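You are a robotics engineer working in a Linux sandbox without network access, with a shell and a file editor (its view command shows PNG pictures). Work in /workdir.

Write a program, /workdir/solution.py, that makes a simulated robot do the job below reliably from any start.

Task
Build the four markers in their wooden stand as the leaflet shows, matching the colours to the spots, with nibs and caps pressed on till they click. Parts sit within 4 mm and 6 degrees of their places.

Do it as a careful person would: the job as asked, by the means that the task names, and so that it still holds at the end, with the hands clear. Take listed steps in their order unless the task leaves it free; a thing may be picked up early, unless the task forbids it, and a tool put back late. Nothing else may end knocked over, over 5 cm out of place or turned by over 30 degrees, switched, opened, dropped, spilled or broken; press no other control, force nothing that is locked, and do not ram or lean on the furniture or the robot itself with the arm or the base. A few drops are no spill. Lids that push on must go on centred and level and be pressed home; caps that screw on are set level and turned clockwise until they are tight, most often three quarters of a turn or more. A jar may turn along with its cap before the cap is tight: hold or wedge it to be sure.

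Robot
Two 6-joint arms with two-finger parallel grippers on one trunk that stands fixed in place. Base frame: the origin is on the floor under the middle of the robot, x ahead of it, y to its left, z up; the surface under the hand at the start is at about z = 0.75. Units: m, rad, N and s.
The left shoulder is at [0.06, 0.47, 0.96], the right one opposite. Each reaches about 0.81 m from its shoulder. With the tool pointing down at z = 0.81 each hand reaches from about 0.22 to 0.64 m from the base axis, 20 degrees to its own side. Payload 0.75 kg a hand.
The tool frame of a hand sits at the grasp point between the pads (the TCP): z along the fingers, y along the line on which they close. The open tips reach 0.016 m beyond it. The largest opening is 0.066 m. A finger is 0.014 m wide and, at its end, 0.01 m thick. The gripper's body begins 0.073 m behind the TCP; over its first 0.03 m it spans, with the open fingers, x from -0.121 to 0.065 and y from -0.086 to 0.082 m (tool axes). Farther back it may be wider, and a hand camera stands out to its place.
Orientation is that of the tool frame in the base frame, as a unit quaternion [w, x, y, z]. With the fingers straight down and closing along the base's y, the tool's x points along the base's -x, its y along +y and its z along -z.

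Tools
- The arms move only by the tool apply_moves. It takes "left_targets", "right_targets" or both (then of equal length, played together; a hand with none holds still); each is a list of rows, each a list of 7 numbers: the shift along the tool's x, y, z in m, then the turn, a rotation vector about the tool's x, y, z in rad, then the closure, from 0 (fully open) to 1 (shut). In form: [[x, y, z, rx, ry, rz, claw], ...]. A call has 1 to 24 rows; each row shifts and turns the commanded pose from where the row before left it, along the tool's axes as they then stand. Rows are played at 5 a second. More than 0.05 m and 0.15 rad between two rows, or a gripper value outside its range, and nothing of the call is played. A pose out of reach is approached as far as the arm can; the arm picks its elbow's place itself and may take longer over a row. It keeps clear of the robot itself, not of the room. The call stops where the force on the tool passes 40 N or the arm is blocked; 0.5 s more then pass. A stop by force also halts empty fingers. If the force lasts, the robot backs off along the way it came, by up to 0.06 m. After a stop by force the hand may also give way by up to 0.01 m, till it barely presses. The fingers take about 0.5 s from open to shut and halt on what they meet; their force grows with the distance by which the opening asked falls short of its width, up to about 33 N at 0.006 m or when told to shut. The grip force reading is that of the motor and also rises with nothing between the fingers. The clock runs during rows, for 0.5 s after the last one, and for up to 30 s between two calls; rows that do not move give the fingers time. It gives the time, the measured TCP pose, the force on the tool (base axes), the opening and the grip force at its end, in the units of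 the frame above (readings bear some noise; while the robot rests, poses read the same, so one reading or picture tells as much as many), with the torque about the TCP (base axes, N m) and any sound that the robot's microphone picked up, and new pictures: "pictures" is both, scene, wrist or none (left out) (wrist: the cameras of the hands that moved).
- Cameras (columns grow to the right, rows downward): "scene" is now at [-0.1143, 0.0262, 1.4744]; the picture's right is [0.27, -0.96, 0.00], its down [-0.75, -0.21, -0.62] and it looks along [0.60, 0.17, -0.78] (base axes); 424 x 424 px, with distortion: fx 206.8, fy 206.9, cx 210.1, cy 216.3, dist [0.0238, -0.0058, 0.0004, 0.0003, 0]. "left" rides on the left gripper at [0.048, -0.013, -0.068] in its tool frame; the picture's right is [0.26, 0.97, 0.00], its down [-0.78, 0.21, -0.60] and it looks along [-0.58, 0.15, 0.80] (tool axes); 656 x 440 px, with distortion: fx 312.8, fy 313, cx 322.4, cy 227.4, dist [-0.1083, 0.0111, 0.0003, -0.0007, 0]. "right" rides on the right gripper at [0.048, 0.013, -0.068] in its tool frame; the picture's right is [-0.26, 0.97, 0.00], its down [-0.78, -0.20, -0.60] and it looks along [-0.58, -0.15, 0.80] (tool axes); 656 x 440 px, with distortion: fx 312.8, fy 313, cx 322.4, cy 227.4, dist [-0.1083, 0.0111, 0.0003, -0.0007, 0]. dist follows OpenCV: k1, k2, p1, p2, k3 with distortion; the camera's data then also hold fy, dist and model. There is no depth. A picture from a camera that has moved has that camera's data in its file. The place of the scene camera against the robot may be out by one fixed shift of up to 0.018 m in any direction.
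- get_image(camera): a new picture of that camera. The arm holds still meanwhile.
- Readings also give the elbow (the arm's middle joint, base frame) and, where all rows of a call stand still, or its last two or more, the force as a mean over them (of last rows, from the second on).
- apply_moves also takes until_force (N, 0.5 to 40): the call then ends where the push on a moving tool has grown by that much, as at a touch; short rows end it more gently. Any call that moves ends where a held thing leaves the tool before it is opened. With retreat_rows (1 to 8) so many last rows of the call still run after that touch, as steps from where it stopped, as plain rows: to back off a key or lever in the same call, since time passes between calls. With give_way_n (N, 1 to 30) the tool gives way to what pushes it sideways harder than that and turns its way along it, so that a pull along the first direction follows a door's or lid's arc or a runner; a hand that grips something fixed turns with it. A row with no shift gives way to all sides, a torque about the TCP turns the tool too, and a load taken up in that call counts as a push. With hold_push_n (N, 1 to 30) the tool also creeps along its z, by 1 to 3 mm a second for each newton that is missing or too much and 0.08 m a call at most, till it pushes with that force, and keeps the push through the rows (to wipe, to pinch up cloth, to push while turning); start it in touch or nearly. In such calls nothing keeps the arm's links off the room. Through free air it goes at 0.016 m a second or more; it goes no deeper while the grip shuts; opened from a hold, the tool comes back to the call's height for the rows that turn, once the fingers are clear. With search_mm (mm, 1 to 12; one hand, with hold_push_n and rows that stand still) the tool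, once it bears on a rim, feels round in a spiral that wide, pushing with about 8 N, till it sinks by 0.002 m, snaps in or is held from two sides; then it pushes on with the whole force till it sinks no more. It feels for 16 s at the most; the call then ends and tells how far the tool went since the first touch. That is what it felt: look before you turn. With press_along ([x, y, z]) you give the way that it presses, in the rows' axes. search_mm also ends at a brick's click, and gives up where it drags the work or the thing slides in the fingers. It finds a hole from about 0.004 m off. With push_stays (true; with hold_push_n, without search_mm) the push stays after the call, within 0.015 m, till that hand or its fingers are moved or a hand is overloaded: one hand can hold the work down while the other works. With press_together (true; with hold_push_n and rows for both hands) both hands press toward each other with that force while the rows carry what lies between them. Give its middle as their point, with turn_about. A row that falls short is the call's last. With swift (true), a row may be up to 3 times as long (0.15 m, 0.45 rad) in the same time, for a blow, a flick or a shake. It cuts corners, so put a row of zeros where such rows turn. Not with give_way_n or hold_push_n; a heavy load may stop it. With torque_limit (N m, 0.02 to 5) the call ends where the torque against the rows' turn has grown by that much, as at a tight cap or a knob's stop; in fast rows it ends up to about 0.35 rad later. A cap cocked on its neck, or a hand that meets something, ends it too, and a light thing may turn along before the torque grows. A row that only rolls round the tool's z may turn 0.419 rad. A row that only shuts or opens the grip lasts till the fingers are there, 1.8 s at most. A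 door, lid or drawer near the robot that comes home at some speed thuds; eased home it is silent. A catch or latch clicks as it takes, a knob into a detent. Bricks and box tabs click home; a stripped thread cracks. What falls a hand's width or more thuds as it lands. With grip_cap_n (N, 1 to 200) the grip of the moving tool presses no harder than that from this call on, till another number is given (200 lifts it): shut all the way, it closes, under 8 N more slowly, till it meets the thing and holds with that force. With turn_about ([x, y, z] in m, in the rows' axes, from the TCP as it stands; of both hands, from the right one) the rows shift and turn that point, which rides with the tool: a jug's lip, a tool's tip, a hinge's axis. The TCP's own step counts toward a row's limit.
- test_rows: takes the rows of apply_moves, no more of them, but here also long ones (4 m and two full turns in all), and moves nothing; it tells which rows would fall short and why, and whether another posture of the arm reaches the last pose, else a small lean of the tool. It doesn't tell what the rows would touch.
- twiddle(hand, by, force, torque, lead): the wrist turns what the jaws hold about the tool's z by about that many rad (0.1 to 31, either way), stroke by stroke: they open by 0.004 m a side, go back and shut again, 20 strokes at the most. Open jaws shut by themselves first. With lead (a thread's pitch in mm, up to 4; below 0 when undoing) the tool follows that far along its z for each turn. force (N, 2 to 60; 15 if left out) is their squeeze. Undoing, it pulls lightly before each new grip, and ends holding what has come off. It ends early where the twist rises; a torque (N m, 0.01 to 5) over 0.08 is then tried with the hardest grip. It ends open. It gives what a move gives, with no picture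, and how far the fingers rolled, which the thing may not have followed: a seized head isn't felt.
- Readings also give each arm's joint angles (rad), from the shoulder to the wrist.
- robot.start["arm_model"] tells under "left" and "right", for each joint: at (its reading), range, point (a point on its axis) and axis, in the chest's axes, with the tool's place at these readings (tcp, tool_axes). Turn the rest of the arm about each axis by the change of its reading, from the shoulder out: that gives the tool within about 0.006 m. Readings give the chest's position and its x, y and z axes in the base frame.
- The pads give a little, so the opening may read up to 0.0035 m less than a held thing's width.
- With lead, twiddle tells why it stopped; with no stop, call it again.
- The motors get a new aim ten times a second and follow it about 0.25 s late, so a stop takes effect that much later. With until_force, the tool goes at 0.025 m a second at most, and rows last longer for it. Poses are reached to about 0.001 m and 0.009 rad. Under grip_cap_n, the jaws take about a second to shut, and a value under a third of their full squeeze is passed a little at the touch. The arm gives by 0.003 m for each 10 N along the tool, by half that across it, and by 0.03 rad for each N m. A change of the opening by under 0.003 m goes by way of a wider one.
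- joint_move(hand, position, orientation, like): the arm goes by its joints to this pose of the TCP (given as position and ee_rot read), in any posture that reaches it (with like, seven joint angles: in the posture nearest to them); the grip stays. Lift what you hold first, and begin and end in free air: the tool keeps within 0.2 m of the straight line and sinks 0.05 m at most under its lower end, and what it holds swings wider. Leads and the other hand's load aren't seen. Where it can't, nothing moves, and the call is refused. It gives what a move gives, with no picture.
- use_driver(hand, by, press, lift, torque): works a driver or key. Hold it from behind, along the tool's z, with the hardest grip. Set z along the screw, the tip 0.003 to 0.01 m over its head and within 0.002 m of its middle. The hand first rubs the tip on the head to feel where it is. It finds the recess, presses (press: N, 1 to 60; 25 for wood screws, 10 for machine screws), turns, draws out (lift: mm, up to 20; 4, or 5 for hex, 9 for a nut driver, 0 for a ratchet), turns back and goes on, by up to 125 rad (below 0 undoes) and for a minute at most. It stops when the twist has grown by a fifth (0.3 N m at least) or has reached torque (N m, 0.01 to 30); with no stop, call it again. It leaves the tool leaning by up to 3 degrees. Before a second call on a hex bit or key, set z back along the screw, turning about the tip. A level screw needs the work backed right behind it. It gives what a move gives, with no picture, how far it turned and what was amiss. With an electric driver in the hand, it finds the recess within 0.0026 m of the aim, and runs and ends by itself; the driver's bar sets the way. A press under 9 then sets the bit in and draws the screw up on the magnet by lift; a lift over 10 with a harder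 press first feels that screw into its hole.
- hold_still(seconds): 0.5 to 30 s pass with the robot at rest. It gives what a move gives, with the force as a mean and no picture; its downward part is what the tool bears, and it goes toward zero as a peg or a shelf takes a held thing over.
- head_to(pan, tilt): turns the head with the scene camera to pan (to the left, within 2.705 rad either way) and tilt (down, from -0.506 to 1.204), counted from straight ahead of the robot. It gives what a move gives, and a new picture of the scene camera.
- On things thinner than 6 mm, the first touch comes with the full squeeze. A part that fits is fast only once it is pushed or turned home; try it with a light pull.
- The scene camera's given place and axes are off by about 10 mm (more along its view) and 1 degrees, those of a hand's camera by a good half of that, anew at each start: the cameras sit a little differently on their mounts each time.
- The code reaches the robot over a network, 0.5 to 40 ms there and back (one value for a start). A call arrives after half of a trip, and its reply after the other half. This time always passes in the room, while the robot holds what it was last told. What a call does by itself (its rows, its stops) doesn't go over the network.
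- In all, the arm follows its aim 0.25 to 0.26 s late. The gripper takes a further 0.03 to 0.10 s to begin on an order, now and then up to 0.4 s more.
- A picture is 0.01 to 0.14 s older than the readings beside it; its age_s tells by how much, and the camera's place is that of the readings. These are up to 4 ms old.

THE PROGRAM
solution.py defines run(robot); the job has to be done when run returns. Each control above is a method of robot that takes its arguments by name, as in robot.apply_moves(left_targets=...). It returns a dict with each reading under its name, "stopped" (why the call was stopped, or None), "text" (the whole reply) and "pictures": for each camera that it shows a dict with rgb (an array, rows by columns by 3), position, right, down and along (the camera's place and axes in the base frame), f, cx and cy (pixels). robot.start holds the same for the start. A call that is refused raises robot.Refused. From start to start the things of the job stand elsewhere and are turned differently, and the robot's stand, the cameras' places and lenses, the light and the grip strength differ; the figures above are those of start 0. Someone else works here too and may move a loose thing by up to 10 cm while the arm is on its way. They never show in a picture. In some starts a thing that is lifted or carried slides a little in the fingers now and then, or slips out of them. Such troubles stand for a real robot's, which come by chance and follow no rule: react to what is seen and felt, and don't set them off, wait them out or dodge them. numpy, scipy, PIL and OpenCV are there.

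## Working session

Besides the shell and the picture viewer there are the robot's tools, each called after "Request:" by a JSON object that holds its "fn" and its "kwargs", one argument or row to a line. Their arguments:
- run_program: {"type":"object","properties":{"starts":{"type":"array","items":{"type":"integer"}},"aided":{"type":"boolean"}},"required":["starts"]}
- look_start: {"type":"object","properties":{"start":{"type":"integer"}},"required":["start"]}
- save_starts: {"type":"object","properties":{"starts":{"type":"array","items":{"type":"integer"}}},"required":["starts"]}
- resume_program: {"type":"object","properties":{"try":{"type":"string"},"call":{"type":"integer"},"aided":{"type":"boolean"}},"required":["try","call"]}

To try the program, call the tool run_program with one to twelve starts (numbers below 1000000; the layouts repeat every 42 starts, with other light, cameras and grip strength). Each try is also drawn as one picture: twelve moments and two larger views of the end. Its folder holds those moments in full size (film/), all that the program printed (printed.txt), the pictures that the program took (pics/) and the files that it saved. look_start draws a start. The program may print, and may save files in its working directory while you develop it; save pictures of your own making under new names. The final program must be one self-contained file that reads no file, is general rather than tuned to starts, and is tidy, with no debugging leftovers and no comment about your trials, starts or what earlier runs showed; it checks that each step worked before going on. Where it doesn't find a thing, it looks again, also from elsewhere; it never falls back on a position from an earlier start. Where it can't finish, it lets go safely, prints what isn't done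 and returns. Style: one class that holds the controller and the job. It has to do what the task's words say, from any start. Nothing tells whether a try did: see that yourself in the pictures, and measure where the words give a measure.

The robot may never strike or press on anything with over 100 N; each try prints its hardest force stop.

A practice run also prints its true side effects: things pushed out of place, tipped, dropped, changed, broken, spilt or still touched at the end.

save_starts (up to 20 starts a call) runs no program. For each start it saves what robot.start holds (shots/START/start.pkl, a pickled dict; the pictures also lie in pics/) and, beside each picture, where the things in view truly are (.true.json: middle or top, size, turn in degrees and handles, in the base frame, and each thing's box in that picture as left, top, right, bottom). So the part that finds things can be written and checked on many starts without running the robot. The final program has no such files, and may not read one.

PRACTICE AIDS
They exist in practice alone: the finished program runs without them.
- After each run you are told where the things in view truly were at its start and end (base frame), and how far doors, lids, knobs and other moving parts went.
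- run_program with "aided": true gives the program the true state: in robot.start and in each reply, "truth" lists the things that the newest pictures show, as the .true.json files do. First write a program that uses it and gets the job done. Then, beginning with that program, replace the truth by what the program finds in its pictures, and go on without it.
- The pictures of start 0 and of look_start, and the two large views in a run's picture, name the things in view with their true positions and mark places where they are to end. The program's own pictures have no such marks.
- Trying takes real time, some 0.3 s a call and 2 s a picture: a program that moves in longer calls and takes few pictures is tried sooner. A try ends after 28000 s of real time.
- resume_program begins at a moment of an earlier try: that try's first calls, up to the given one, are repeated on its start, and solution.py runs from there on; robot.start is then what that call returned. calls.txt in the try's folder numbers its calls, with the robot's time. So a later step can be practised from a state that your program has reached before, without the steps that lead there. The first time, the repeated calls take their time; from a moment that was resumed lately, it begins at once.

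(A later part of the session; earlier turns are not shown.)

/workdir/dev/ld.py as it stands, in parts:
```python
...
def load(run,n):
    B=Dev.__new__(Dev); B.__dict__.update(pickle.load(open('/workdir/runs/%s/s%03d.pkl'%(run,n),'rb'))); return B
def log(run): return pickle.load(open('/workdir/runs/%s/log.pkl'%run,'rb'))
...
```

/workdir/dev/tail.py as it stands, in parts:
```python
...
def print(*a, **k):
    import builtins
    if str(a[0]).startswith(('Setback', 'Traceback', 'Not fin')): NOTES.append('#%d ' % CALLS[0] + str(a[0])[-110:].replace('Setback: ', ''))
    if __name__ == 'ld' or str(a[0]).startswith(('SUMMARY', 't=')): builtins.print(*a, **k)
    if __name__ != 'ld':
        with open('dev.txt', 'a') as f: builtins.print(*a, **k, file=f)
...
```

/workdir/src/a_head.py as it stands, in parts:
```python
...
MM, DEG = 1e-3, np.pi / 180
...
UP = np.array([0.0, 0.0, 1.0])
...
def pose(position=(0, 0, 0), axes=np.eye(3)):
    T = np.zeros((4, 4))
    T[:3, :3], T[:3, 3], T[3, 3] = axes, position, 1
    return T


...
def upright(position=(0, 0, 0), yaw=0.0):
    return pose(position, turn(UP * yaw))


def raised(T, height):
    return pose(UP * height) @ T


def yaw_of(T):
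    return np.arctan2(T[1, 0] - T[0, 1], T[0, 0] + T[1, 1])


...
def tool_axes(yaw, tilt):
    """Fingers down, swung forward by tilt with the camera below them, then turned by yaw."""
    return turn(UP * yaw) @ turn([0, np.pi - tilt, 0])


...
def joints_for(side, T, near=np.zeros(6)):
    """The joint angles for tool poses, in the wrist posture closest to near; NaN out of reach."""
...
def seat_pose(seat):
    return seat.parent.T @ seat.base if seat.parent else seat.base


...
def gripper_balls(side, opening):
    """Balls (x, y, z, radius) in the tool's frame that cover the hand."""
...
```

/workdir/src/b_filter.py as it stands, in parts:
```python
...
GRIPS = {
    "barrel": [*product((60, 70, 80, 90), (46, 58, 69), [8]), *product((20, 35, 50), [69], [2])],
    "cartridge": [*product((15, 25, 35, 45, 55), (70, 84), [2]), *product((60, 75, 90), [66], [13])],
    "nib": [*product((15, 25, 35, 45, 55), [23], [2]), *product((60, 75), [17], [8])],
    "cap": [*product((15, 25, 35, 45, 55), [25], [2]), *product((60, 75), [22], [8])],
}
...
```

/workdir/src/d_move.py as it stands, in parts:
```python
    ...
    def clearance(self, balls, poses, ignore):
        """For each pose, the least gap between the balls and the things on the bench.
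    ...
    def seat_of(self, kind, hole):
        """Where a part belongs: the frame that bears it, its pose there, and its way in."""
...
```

View /workdir/runs/022_start132/film.png

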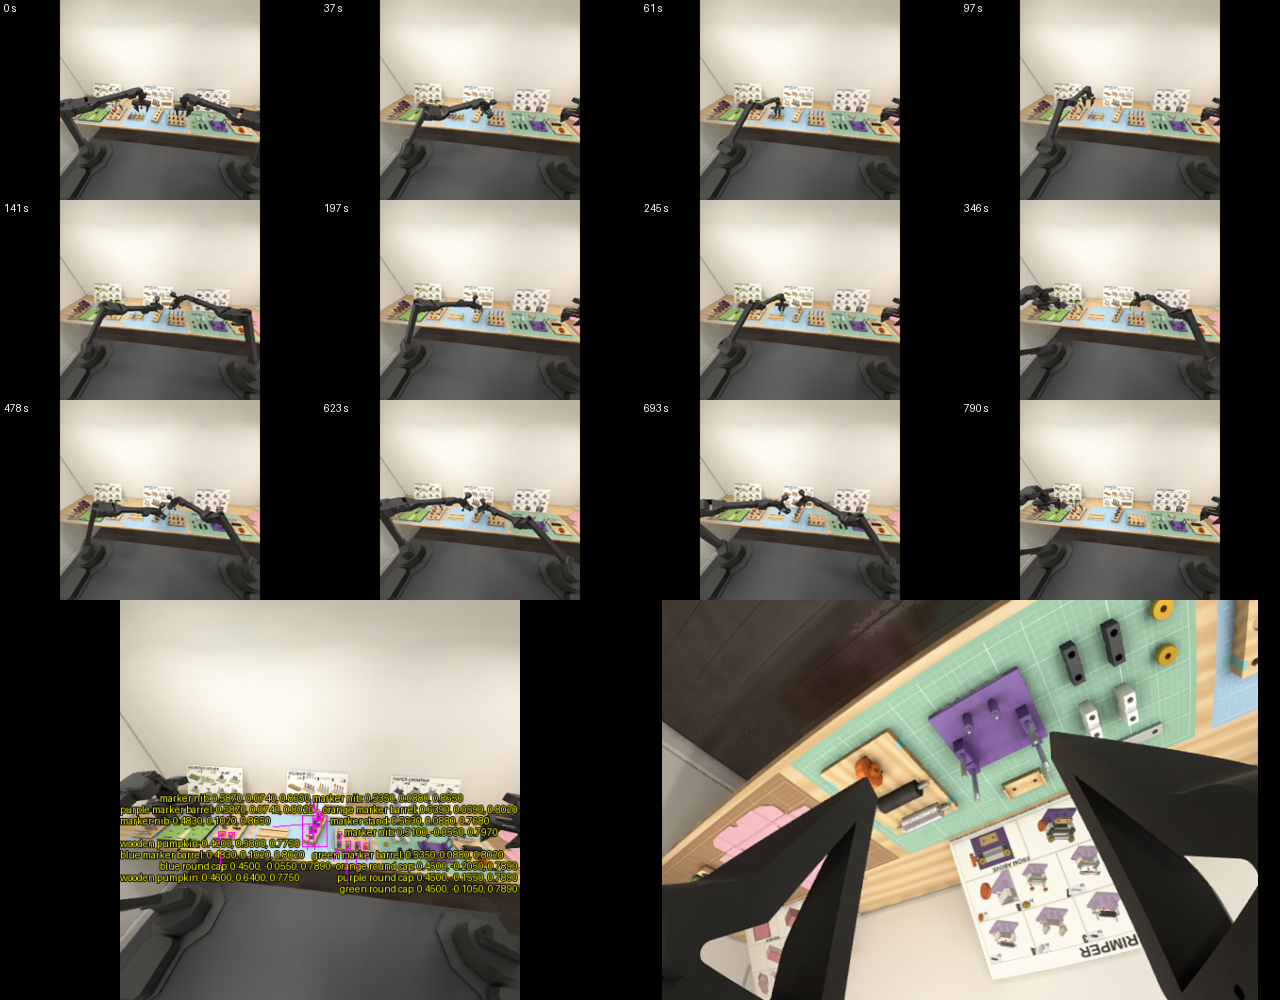

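```bash
cd /workdir; cat dev/plan1.py; cat > dev/q6.py <<'E'
from ld import *
B=load('022_start132',516)
seat=B.seat_of('nib',0)
part=[p for p in B.parts if p.kind=='nib' and p.hole is None][0]
print(seat_pose(seat)[:3,3]*1000, B.leaflet.T[:3,3]*1000, yaw_of(B.leaflet.T)/DEG)
for arm in B.arms:
    print(arm.side, B.state[arm.offsets]/DEG)
    for tilt,h,d in GRIPS['nib']:
        grip = pose(h * MM * UP, tool_axes(0, tilt * DEG)) @ pose([-2 * MM, 0, -d * MM])
        out=[]
        for sp in range(0,360,15):
            T=seat_pose(seat)@upright(yaw=sp*DEG)@grip
            q=joints_for(arm.side,T); q2=joints_for(arm.side,raised(T,34*MM),q)
            if np.isnan(q).any() or np.isnan(q2).any(): continue
            c=B.clearance(gripper_balls(arm.side,0.028),T,[part,*B.arms])
            out.append('%d:e%.2f b%.2f c%.0f'%(sp,min(q[2],q2[2]),min(q[4]*np.sign(q[4]),q2[4]*np.sign(q[4])),c*1000))
        print(tilt,out)
E
python dev/q6.py; grep -v "look" runs/022_start128/dev.txt | cut -c1-170 | head -60
```

```text
from ld import *
LAY=pickle.load(open('/workdir/lay.pkl','rb'))
def world(s):
    B=MarkerBuilder(Record(start=pickle.load(open(f'/workdir/shots/{s}/start.pkl','rb')))); T={t['name']:truth_pose(t) for t in LAY[s]}
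    B.stand=B.add_frame('stand',None,T['marker stand'],np.zeros(6),SHAPES['stand'])
    nb=np.array([truth_pose(t)[:2,3] for t in LAY[s] if t['name'].endswith('nib')]); B.rack=B.add_frame('rack',None,pose([nb[0,0],nb[:,1].min()+.075,.75]),np.zeros(6),SHAPES['rack'])
    for c in range(4): B.add_part('barrel',c,None,T[COLOUR_NAMES[c]+' marker barrel']).lost=False
    for kind,cols in dict(cap=(0,1,2,3),nib=[DARK]*4,cartridge=(1,3,0,2)).items():
        for y,c in zip(RACK_COLUMNS,cols): B.add_part(kind,c,B.rack,pose([RACK_ROWS[kind][0],y,RACK_ROWS[kind][1]]))
    B.hole_colours=(0,1,2,3)
    barrels=np.array([apply(p.T,p.shape.middle) for p in B.parts[:4]])
    B.tray=B.add_frame("tray",None,pose([*barrels[:,:2].mean(0),TABLE]),np.zeros(6),wooden_block(55,np.ptp(barrels[:,1])/2/MM+35,15)); B.refresh()
    corner=apply(B.stand.T,[[x,y,0] for x in(-.11,.11) for y in(-.037,.037)])[:,0].max()
    B.leaflet=B.add_frame('leaflet',None,pose([max(corner+.005,nb[0,0]+.1),.1,TABLE])@motion([0,0,0,0,.53,0]),np.zeros(6),SHAPES['leaflet']); B.refresh()
    return B
if __name__=='__main__':
  for s in map(int,sys.argv[1:]):
    B=world(s); out=[]; t0=time.time()
    for kind in("barrel","cartridge","nib","cap"):
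        out.append('|'); n=0
        while B.open_holes(kind) and n<9:
            n+=1
            try: p=B.next_move(kind)
            except Setback: out.append('NOPLAN'); break
            seat=p.seat; arm=p.arm
            B.put(p.part,seat.parent,seat.base,np.zeros(6)); p.part.hole=seat.hole
            arm.q=joints_for(arm.side,B.above(arm,raised(p.end,seat.entry+.03),0)); B.refresh()
            v=B.side_view(arm,seat_pose(seat)[:3,3]+(seat.entry+.01)*UP,p.end)
            t='%s%.0f'%(arm.side[0],np.arccos(-p.grip[2,2])/DEG)
            if seat.hole is None: t+='>'+('R' if seat.parent else 'S' if seat.base[2,2]>.5 else 'L')
            if p.merit<.3: t+=':%.1f'%p.merit
            if v is None: t+='!V'
            else:
                a=abs(np.sin(np.arctan2(v[1,2],v[0,2])-np.arctan2(p.end[1,2],p.end[0,2])))
                if a<.7: t+='v%.1f'%a
            out.append(t)
    print('%2d'%s,' '.join(out),'%.0fs'%(time.time()-t0),flush=True)
[636.5 56.8 837.7] [704.0 112.3 750.0] 0.8
left [-0.9 0.0 0.2 1.5 0.2 -2.1]
15 []
25 []
35 ['345:e0.34 b0.93 c2']
45 ['0:e0.74 b0.67 c-0', '15:e0.36 b0.97 c2', '315:e0.65 b0.77 c-5', '330:e0.82 b0.56 c-7', '345:e0.85 b0.53 c-3']
55 ['0:e0.98 b0.46 c-6', '15:e0.73 b0.78 c-1', '300:e0.56 b0.92 c2', '315:e0.91 b0.57 c-5', '330:e1.05 b0.29 c-11', '345:e1.07 b0.21 c-8']
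60 ['0:e1.10 b0.41 c-11', '15:e0.86 b0.73 c-7', '300:e0.72 b0.86 c1', '315:e1.03 b0.52 c-5', '330:e1.17 b0.21 c-13', '345:e1.19 b0.10 c-11']
75 ['0:e1.23 b0.52 c-27', '15:e0.99 b0.78 c-19', '30:e0.43 b1.09 c-15', '300:e0.85 b0.89 c1', '315:e1.16 b0.61 c-7', '330:e1.30 b0.40 c-15', '345:e1.32 b0.36 c-18']
right [0.8 -0.4 0.5 -2.6 0.0 1.9]
15 []
25 []
35 []
45 []
55 []
60 ['60:e0.39 b0.41 c1']
75 ['45:e0.65 b0.30 c-7', '60:e0.75 b0.07 c1', '75:e0.59 b0.37 c2']
MOVE #38 pubarr left tilt 60 h 64 drop 0 hole 1 merit 0.88 t=46
   refused after #54 it found no way there; nothing moved
  LOWER #68 est miss [-0.3 -1.1]
 #69 steer miss[2.1 0.2 6.4] rot[-0.2 -0.7 0.1] F[-2.8, 0.1, 6.7] [3.0 0.2 26.5]
Setback: the purple barrel did not go in
REGROUP #69
MOVE #72 pubarr left tilt 56 h 66 drop 0 hole 1 merit 1.55 t=95
  LOWER #84 est miss [0.8 -0.8]
 #85 steer miss[0.6 1.3 -0.9] rot[-0.3 -0.1 0.2] F[2.6, -2.0, 4.4] [0.8 1.6 19.1]
 #86 steer miss[1.0 0.7 0.8] rot[-0.2 -0.3 0.1] F[-6.0, 6.2, 5.6] [1.4 0.8 8.8]
 #87 steer miss[0.6 0.8 -0.0] rot[-0.1 -0.2 0.2] F[-6.4, 8.7, 5.4] [0.9 1.0 0.0]
MOVE #92 blbarr left tilt 60 h 52 drop 0 hole 3 merit 0.49 t=117
   refused after #109 it found no way there; nothing moved
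  LOWER #120 est miss [0.3 0.9]
 #121 steer miss[-0.2 -0.4 -0.2] rot[-0.2 -0.1 0.2] F[-5.2, 9.0, 5.8] [-0.1 -0.2 19.8]
 #122 steer miss[0.0 0.2 0.3] rot[-0.3 -0.2 0.1] F[-5.3, 8.9, 6.2] [0.3 0.4 8.3]
 #123 steer miss[-0.2 0.4 0.2] rot[-0.2 -0.2 0.1] F[-2.8, 7.9, 6.5] [0.0 0.6 0.2]
MOVE #128 orbarr left tilt 60 h 75 drop 0 hole 0 merit 1.10 t=165
  LOWER #156 est miss [-0.8 0.3]
 #157 steer miss[0.4 0.4 0.7] rot[-0.3 -0.2 0.1] F[0.2, -0.6, 3.5] [0.8 0.6 20.7]
 #158 steer miss[0.1 -0.1 1.4] rot[-0.4 -0.4 0.2] F[-5.8, 6.2, 4.6] [0.7 0.3 9.4]
 #159 steer miss[0.0 0.3 1.7] rot[-0.5 -0.3 0.1] F[-6.8, 8.5, 5.7] [0.5 0.7 1.8]
MOVE #164 grbarr left tilt 60 h 75 drop 0 hole 2 merit 1.10 t=212
   refused after #181 it found no way there; nothing moved
  LOWER #192 est miss [-0.4 0.7]
 #193 steer miss[1.0 0.0 5.0] rot[0.2 -0.8 0.4] F[0.0, -0.7, 9.0] [2.1 0.0 25.1]
Setback: the green barrel did not go in
REGROUP #193
MOVE #196 grbarr left tilt 59 h 74 drop 0 hole 2 merit 1.52 t=259
  LOWER #212 est miss [-0.3 -0.0]
 #213 steer miss[2.1 -0.4 5.4] rot[0.1 -0.8 -0.2] F[-2.3, 0.2, 8.8] [3.0 -0.9 25.5]
Setback: the green barrel did not go in
REGROUP #213
MOVE #216 grbarr left tilt 60 h 74 drop 0 hole 2 merit 1.51 t=286
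  LOWER #229 est miss [-1.0 0.2]
 #230 steer miss[-0.4 0.4 1.2] rot[0.1 -0.0 0.2] F[1.9, -1.1, 5.1] [-0.3 0.5 21.2]
 #231 steer miss[0.1 0.7 1.2] rot[-0.1 -0.2 -0.1] F[-3.9, 8.2, 4.6] [0.3 0.6 9.2]
 #232 steer miss[1.0 -0.5 5.8] rot[-0.0 -0.7 -0.1] F[-8.9, 12.0, 11.6] [1.8 -0.8 5.9]
Setback: the green barrel did not go in
REGROUP #232
MOVE #235 grbarr left tilt 60 h 74 drop 0 hole None merit 1.72 t=311
  LOWER #250 est miss [-0.9 0.5]
 #251 steer miss[0.3 -0.5 0.6] rot[0.0 -0.1 -0.1] F[-8.2, 4.0, 7.1] [0.3 -0.6 0.6]
MOVE #256 grbarr left tilt 20 h 72 drop 0 hole 2 merit 1.92 t=337
  LOWER #282 est miss [-0.0 -0.1]
 #283 steer miss[0.4 0.5 0.5] rot[-0.1 -0.2 0.1] F[2.2, -1.3, 5.1] [0.8 0.7 20.5]
 #284 steer miss[0.6 0.4 1.1] rot[-0.1 -0.2 0.1] F[3.1, -1.5, 5.1] [0.9 0.5 9.1]
 #285 steer miss[0.5 0.7 0.1] rot[-0.2 -0.2 -0.1] F[3.2, -2.2, 5.3] [0.8 0.8 0.1]
MOVE #290 grcart left tilt 35 h 87 drop 18 hole 2 merit 1.68 t=379
  LOWER #315 est miss [0.6 0.1]
 #316 steer miss[-0.5 -0.6 0.6] rot[0.1 0.1 0.2] F[1.4, -0.8, 4.3] [-0.6 -0.4 72.6]
 #317 steer miss[-0.1 -0.7 0.1] rot[0.0 0.0 0.0] F[2.0, -1.9, 5.5] [-0.1 -0.7 60.1]
 #318 steer miss[-0.2 -1.8 1.5] rot[-0.0 -0.1 0.1] F[2.7, -2.7, 4.1] [-0.0 -1.8 49.5]
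 #319 steer miss[-0.6 -2.6 0.8] rot[0.3 -0.1 0.5] F[2.4, -2.6, 5.4] [-0.4 -2.6 36.8]
 #320 steer miss[-0.2 -1.2 1.3] rot[0.1 -0.2 0.3] F[3.4, -2.4, 5.5] [0.1 -1.3 25.3]
 #321 steer miss[0.1 -1.2 0.6] rot[0.1 0.0 0.4] F[1.0, -2.1, 4.9] [0.2 -1.1 18.6]
MOVE #326 orcart left tilt 45 h 87 drop 18 hole 0 merit 1.51 t=423
  LOWER #354 est miss [-0.2 -1.4]
 #355 steer miss[-1.2 -0.3 -1.5] rot[0.0 0.2 -0.2] F[0.0, 0.2, 3.6] [-1.6 -0.3 70.5]
 #356 steer miss[-1.4 0.7 -1.6] rot[-0.2 0.2 -0.2] F[2.2, -0.8, 4.4] [-1.7 0.8 58.4]
```

```bash
cd /workdir; cat > dev/q7.py <<'E'
# true offset of the held part's foot from its seat, call by call
from ld import *
run,name,a,b=sys.argv[1],sys.argv[2],int(sys.argv[3]),int(sys.argv[4])
for n,nm_,k,m in log(run):
    if a<=n<=b and nm_!='refused' and m.get('truth'):
        T={t['name']:t for t in m['truth']}
        p=[t for t in m['truth'] if name in t['name']]
        print(n,nm_[:5],[(np.round(np.array(t['centre'])*1000,1).tolist(),t['yaw'],t['tilt']) for t in p+[T.get('marker stand')] if t])
E
python dev/q7.py 022_start128 "purple marker barrel" 62 70;  python dev/q7.py 022_start128 "purple marker barrel" 83 91; python dev/q7.py 022_start128 "green marker barrel" 189 194;python dev/q7.py 022_start128 "green marker barrel" 209 214; python dev/q7.py 022_start128 "green marker barrel" 227 233; python dev/q7.py 022_start128 "green marker barrel" 281 289; grep -A14 "MOVE #38 " runs/022_start128/dev.txt | cut -c1-150
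```

```text
62 get_i [([524.0, 92.0, 841.0], -104.0, 1), ([500.0, 107.0, 768.0], 166.0, 0)]
63 get_i [([524.0, 92.0, 841.0], -104.0, 1), ([500.0, 107.0, 768.0], 166.0, 0)]
64 apply [([523.0, 93.0, 834.0], -104.0, 1), ([500.0, 107.0, 768.0], 166.0, 0)]
65 get_i [([523.0, 93.0, 834.0], -104.0, 1), ([500.0, 107.0, 768.0], 166.0, 0)]
66 apply [([525.0, 93.0, 839.0], -104.0, 1), ([500.0, 107.0, 768.0], 166.0, 0)]
67 apply [([524.0, 90.0, 835.0], -104.0, 1), ([500.0, 107.0, 768.0], 166.0, 0)]
68 get_i [([524.0, 90.0, 835.0], -104.0, 1), ([500.0, 107.0, 768.0], 166.0, 0)]
69 apply [([526.0, 92.0, 828.0], -104.0, 1), ([501.0, 106.0, 768.0], 166.0, 0)]
70 apply [([527.0, 93.0, 888.0], -104.0, 1), ([501.0, 106.0, 768.0], 166.0, 0)]
83 apply [([525.0, 91.0, 833.0], -104.0, 1), ([501.0, 106.0, 768.0], 166.0, 0)]
84 get_i [([525.0, 91.0, 833.0], -104.0, 1), ([501.0, 106.0, 768.0], 166.0, 0)]
85 apply [([525.0, 93.0, 821.0], -104.0, 1), ([501.0, 106.0, 768.0], 166.0, 0)]
86 apply [([525.0, 93.0, 810.0], -104.0, 1), ([501.0, 106.0, 768.0], 166.0, 0)]
87 apply [([525.0, 93.0, 802.0], -104.0, 1), ([501.0, 106.0, 768.0], 166.0, 0)]
88 apply [([525.0, 93.0, 802.0], -104.0, 1), ([501.0, 106.0, 768.0], 166.0, 0)]
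89 apply [([525.0, 92.0, 802.0], -104.0, 0), ([501.0, 106.0, 768.0], 166.0, 0)]
90 apply [([525.0, 92.0, 802.0], -104.0, 0), ([501.0, 106.0, 768.0], 166.0, 0)]
91 apply [([525.0, 92.0, 802.0], -104.0, 0), ([501.0, 106.0, 768.0], 166.0, 0)]
189 get_i [([473.0, 105.0, 842.0], -105.0, 1), ([501.0, 106.0, 768.0], 166.0, 0)]
190 get_i [([473.0, 105.0, 841.0], -105.0, 1), ([501.0, 106.0, 768.0], 166.0, 0)]
191 apply [([472.0, 104.0, 833.0], -105.0, 1), ([501.0, 106.0, 768.0], 166.0, 0)]
192 get_i [([472.0, 104.0, 833.0], -105.0, 1), ([501.0, 106.0, 768.0], 166.0, 0)]
193 apply [([473.0, 103.0, 827.0], -105.0, 1), ([501.0, 105.0, 768.0], 166.0, 0)]
194 apply [([472.0, 103.0, 886.0], -106.0, 0), ([501.0, 105.0, 768.0], 166.0, 0)]
209 get_i [([472.0, 105.0, 833.0], -105.0, 0), ([501.0, 105.0, 768.0], 166.0, 0)]
210 apply [([473.0, 105.0, 840.0], -105.0, 0), ([501.0, 105.0, 768.0], 166.0, 0)]
211 apply [([472.0, 103.0, 833.0], -105.0, 0), ([501.0, 105.0, 768.0], 166.0, 0)]
212 get_i [([472.0, 103.0, 833.0], -105.0, 0), ([501.0, 105.0, 768.0], 166.0, 0)]
213 apply [([474.0, 103.0, 827.0], -105.0, 1), ([502.0, 104.0, 768.0], 166.0, 0)]
214 apply [([475.0, 103.0, 887.0], -105.0, 1), ([502.0, 104.0, 768.0], 166.0, 0)]
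227 get_i [([475.0, 105.0, 841.0], -105.0, 0), ([502.0, 104.0, 768.0], 166.0, 0)]
228 apply [([473.0, 103.0, 833.0], -105.0, 1), ([502.0, 104.0, 768.0], 166.0, 0)]
229 get_i [([473.0, 103.0, 833.0], -105.0, 1), ([502.0, 104.0, 768.0], 166.0, 0)]
230 apply [([473.0, 103.0, 824.0], -105.0, 0), ([502.0, 104.0, 768.0], 166.0, 0)]
231 apply [([473.0, 104.0, 811.0], -105.0, 1), ([502.0, 104.0, 768.0], 166.0, 0)]
232 apply [([474.0, 103.0, 808.0], -105.0, 1), ([502.0, 104.0, 768.0], 166.0, 0)]
233 apply [([473.0, 103.0, 866.0], -105.0, 1), ([502.0, 103.0, 768.0], 166.0, 0)]
281 apply [([474.0, 102.0, 834.0], -104.0, 1), ([502.0, 103.0, 768.0], 166.0, 0)]
282 get_i [([474.0, 102.0, 834.0], -104.0, 1), ([502.0, 103.0, 768.0], 166.0, 0)]
283 apply [([474.0, 102.0, 822.0], -105.0, 1), ([502.0, 103.0, 768.0], 166.0, 0)]
284 apply [([474.0, 102.0, 810.0], -105.0, 1), ([502.0, 103.0, 768.0], 166.0, 0)]
285 apply [([474.0, 102.0, 802.0], -104.0, 1), ([502.0, 103.0, 768.0], 166.0, 0)]
286 apply [([474.0, 102.0, 802.0], -104.0, 1), ([502.0, 103.0, 768.0], 166.0, 0)]
287 apply [([474.0, 102.0, 802.0], -104.0, 0), ([502.0, 103.0, 768.0], 166.0, 0)]
288 apply [([474.0, 102.0, 802.0], -104.0, 0), ([502.0, 103.0, 768.0], 166.0, 0)]
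289 apply [([474.0, 102.0, 802.0], -104.0, 0), ([502.0, 103.0, 768.0], 166.0, 0)]
MOVE #38 pubarr left tilt 60 h 64 drop 0 hole 1 merit 0.88 t=46
 #45 look l jump[-0.5 -0.6 -0.9] R? S? n3 miss [] pubarr e[7.5 -4.8 -0.0] z-19 t90 sh0.83 stan e[4.1 -6.7 -0.1] z0 t0
 #47 look l jump[-0.3 -0.3 -0.0] R? S? n3 miss [] pubarr e[7.2 -4.7 0.0] z-19 t90 sh0.82 stan e[3.9 -6.4 -0.1] z0 t0
 #51 look l jump[-0.4 -0.1 -0.5] R? S? n4 miss [] pubarr e[7.5 -4.3 -1.0] z28 t90 sh0.82 stan e[3.9 -6.4 -0.1] z0 t0
   refused after #54 it found no way there; nothing moved
 #59 look l jump[0.2 -1.8 0.1] R? SY n2 miss [] pubarr e[2.3 -5.2 2.2] z55 t3 sh0.58 stan e[4.1 -6.5 -0.1] z0 t0
 #60 look r jump[-1.0 1.4 -0.3] RY SY n5 miss [] pubarr e[4.2 -5.7 0.4] z55 t3 sh0.72 stan e[4.1 -6.5 -0.1] z0 t0
 #62 look l jump[0.1 -0.1 0.3] R? SY n2 miss ['pubarr'] pubarr e[4.2 -5.8 0.1] z47 t1 sh0.61 stan e[4.2 -6.4 -0.1] z0 t0
 #63 look r jump[0.3 0.3 1.0] RY SY n5 miss [] pubarr e[4.5 -5.9 0.3] z47 t1 sh0.71 stan e[4.2 -6.4 -0.1] z0 t0
 #65 look r jump[0.1 -0.4 -0.5] RY SY n5 miss [] pubarr e[5.0 -5.1 -0.3] z40 t1 sh0.7 stan e[4.2 -6.4 -0.1] z0 t0
 #68 look r jump[-0.5 -0.1 -0.4] RY SY n5 miss [] pubarr e[3.9 -5.1 -0.2] z41 t1 sh0.69 stan e[4.1 -6.4 -0.1] z0 t0
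  LOWER #68 est miss [-0.3 -1.1]
 #69 steer miss[2.1 0.2 6.4] rot[-0.2 -0.7 0.1] F[-2.8, 0.1, 6.7] [3.0 0.2 26.5]
Setback: the purple barrel did not go in
REGROUP #69
```

```bash
cd /workdir; grep -v "look" runs/022_start128/dev.txt | cut -c1-150 | tail -n +66 | grep -v "steer" ; grep -c look runs/022_start128/dev.txt;  grep -B1 -A1 "snap" runs/022_start128/dev.txt | grep steer | cut -c1-120; grep "miss \['" runs/022_start1{28,32}/dev.txt | cut -c18-130 | head -50
```

```text
  LOWER #392 est miss [-0.1 0.6]
MOVE #403 pucart right tilt 55 h 87 drop 18 hole 1 merit 1.23 t=516
   refused after #418 it found no way there; nothing moved
  LOWER #429 est miss [1.1 0.8]
MOVE #440 nib right tilt 45 h 26 drop 0 hole 3 merit 0.73 t=562
  LOWER #468 est miss [0.5 -0.1]
   #472 None ['heard: snap']
MOVE #477 nib right tilt 55 h 26 drop 0 hole 0 merit 0.52 t=610
  LOWER #503 est miss [0.0 0.1]
   #506 None ['heard: snap']
MOVE #511 nib right tilt 45 h 26 drop 0 hole 1 merit 0.60 t=656
  LOWER #537 est miss [0.4 0.8]
   #541 None ['heard: snap']
MOVE #546 nib right tilt 55 h 26 drop 0 hole 2 merit 0.55 t=700
  LOWER #572 est miss [0.1 -0.1]
   #573 None ['heard: snap']
MOVE #578 blcap left tilt 25 h 28 drop 0 hole 3 merit 1.97 t=742
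  LOWER #603 est miss [0.2 0.1]
   #607 None ['heard: snap']
MOVE #612 grcap left tilt 25 h 28 drop 0 hole 2 merit 1.93 t=783
  LOWER #636 est miss [0.4 -0.1]
   #639 None ['heard: snap']
MOVE #644 pucap left tilt 35 h 28 drop 0 hole 1 merit 1.74 t=824
  LOWER #668 est miss [0.4 -0.4]
   #672 None ['heard: snap']
MOVE #677 orcap right tilt 60 h 28 drop 0 hole 0 merit 0.78 t=864
  LOWER #702 est miss [0.5 -0.5]
   #706 None ['heard: snap']
SUMMARY ['#54 refused', '#69 the purple barrel did not go in', '#109 refused', '#181 refused', '#193 the green barrel did not go in', '#213 the green 
t=911 calls=714 cpu=118
187
 #471 steer miss[-0.2 3.8 9.1] rot[-0.2 -0.9 -0.1] F[-0.1, -0.5, 6.8] [0.0 4.1 2.1]
 #472 steer miss[-0.1 3.9 10.2] rot[-0.1 -1.0 -0.3] F[-0.2, -0.7, 8.4] [0.2 4.2 0.2]
 #505 steer miss[0.3 1.4 5.6] rot[-0.1 -0.6 -0.3] F[-4.5, -6.2, 6.0] [0.5 1.6 1.6]
 #506 steer miss[0.8 1.8 7.0] rot[-0.1 -0.8 -0.4] F[-5.6, -6.2, 7.0] [1.1 1.9 0.0]
 #540 steer miss[-0.4 2.4 7.7] rot[-0.1 -0.7 -0.0] F[-6.3, -8.5, 7.2] [-0.3 2.6 0.7]
 #541 steer miss[0.2 2.5 10.0] rot[-0.0 -0.9 -0.3] F[-5.5, -7.6, 7.3] [0.5 2.7 0.0]
 #573 steer miss[-1.0 -0.2 1.0] rot[0.2 -0.1 0.1] F[-9.9, -9.1, 8.1] [-1.0 -0.2 -0.0]
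 #606 steer miss[1.2 -0.4 3.2] rot[0.1 -0.3 -0.3] F[1.8, -1.6, 6.3] [1.3 -0.6 2.2]
 #607 steer miss[1.3 -0.5 4.9] rot[0.1 -0.4 -0.4] F[0.5, -0.8, 8.9] [1.3 -0.7 0.9]
 #638 steer miss[0.6 -0.1 1.0] rot[0.1 0.1 -0.2] F[0.9, -0.4, 3.8] [0.5 -0.1 9.3]
 #639 steer miss[0.3 0.3 1.7] rot[0.1 0.1 -0.2] F[3.0, -3.3, 6.7] [0.2 0.3 0.7]
 #671 steer miss[1.5 0.2 2.1] rot[0.2 -0.2 -0.0] F[3.3, -3.6, 6.1] [1.6 0.1 1.1]
 #672 steer miss[1.6 0.4 4.5] rot[0.2 -0.3 -0.1] F[1.9, -3.5, 9.3] [1.7 0.2 0.5]
 #705 steer miss[0.4 0.6 3.3] rot[-0.1 -0.6 0.1] F[1.6, 1.0, 5.2] [0.5 0.9 2.4]
 #706 steer miss[0.5 0.8 4.9] rot[-0.1 -0.7 0.2] F[-3.4, -3.3, 6.6] [0.6 1.1 0.9]
/dev.txt: #62 look l jump[0.1 -0.1 0.3] R? SY n2 miss ['pubarr'] pubarr e[4.2 -5.8 0.1] z47 t1 sh0.61 stan e[4.2 
/dev.txt: #78 look l jump[-0.2 0.9 -0.4] R? SY n2 miss ['pubarr'] pubarr e[3.4 -5.4 -0.4] z57 t1 sh0.6 stan e[3.1
/dev.txt: #81 look l jump[-0.6 -1.1 0.6] R? SY n2 miss ['pubarr'] pubarr e[3.6 -5.5 0.0] z49 t1 sh0.61 stan e[3.1
/dev.txt: #189 look l jump[0.2 0.2 -0.1] R? SY n5 miss ['orbarr', 'pubarr'] grbarr e[2.9 -5.6 -0.1] z48 t1 sh0.63
/dev.txt: #18 look l jump[2.6 4.0 1.5] R? SY n6 miss ['grcart']  stan e[-2.3 1.9 -0.1] z0 t0
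/dev.txt: #160 look l jump[-0.5 -0.4 -0.4] RY SY n5 miss ['orbarr'] blbarr e[-0.8 0.1 0.0] z46 t0 sh0.68 stan e[-
/dev.txt: #200 look l jump[0.3 -0.2 1.3] R? SY n3 miss ['orbarr'] grbarr e[-0.8 0.3 0.8] z47 t0 sh0.62 stan e[-0.
/dev.txt: #263 look r jump[0.1 0.0 -0.1] R? SY n6 miss ['pubarr'] grcart e[-2.0 -1.7 -0.2] z34 t0 sh0.68 stan e[-
```

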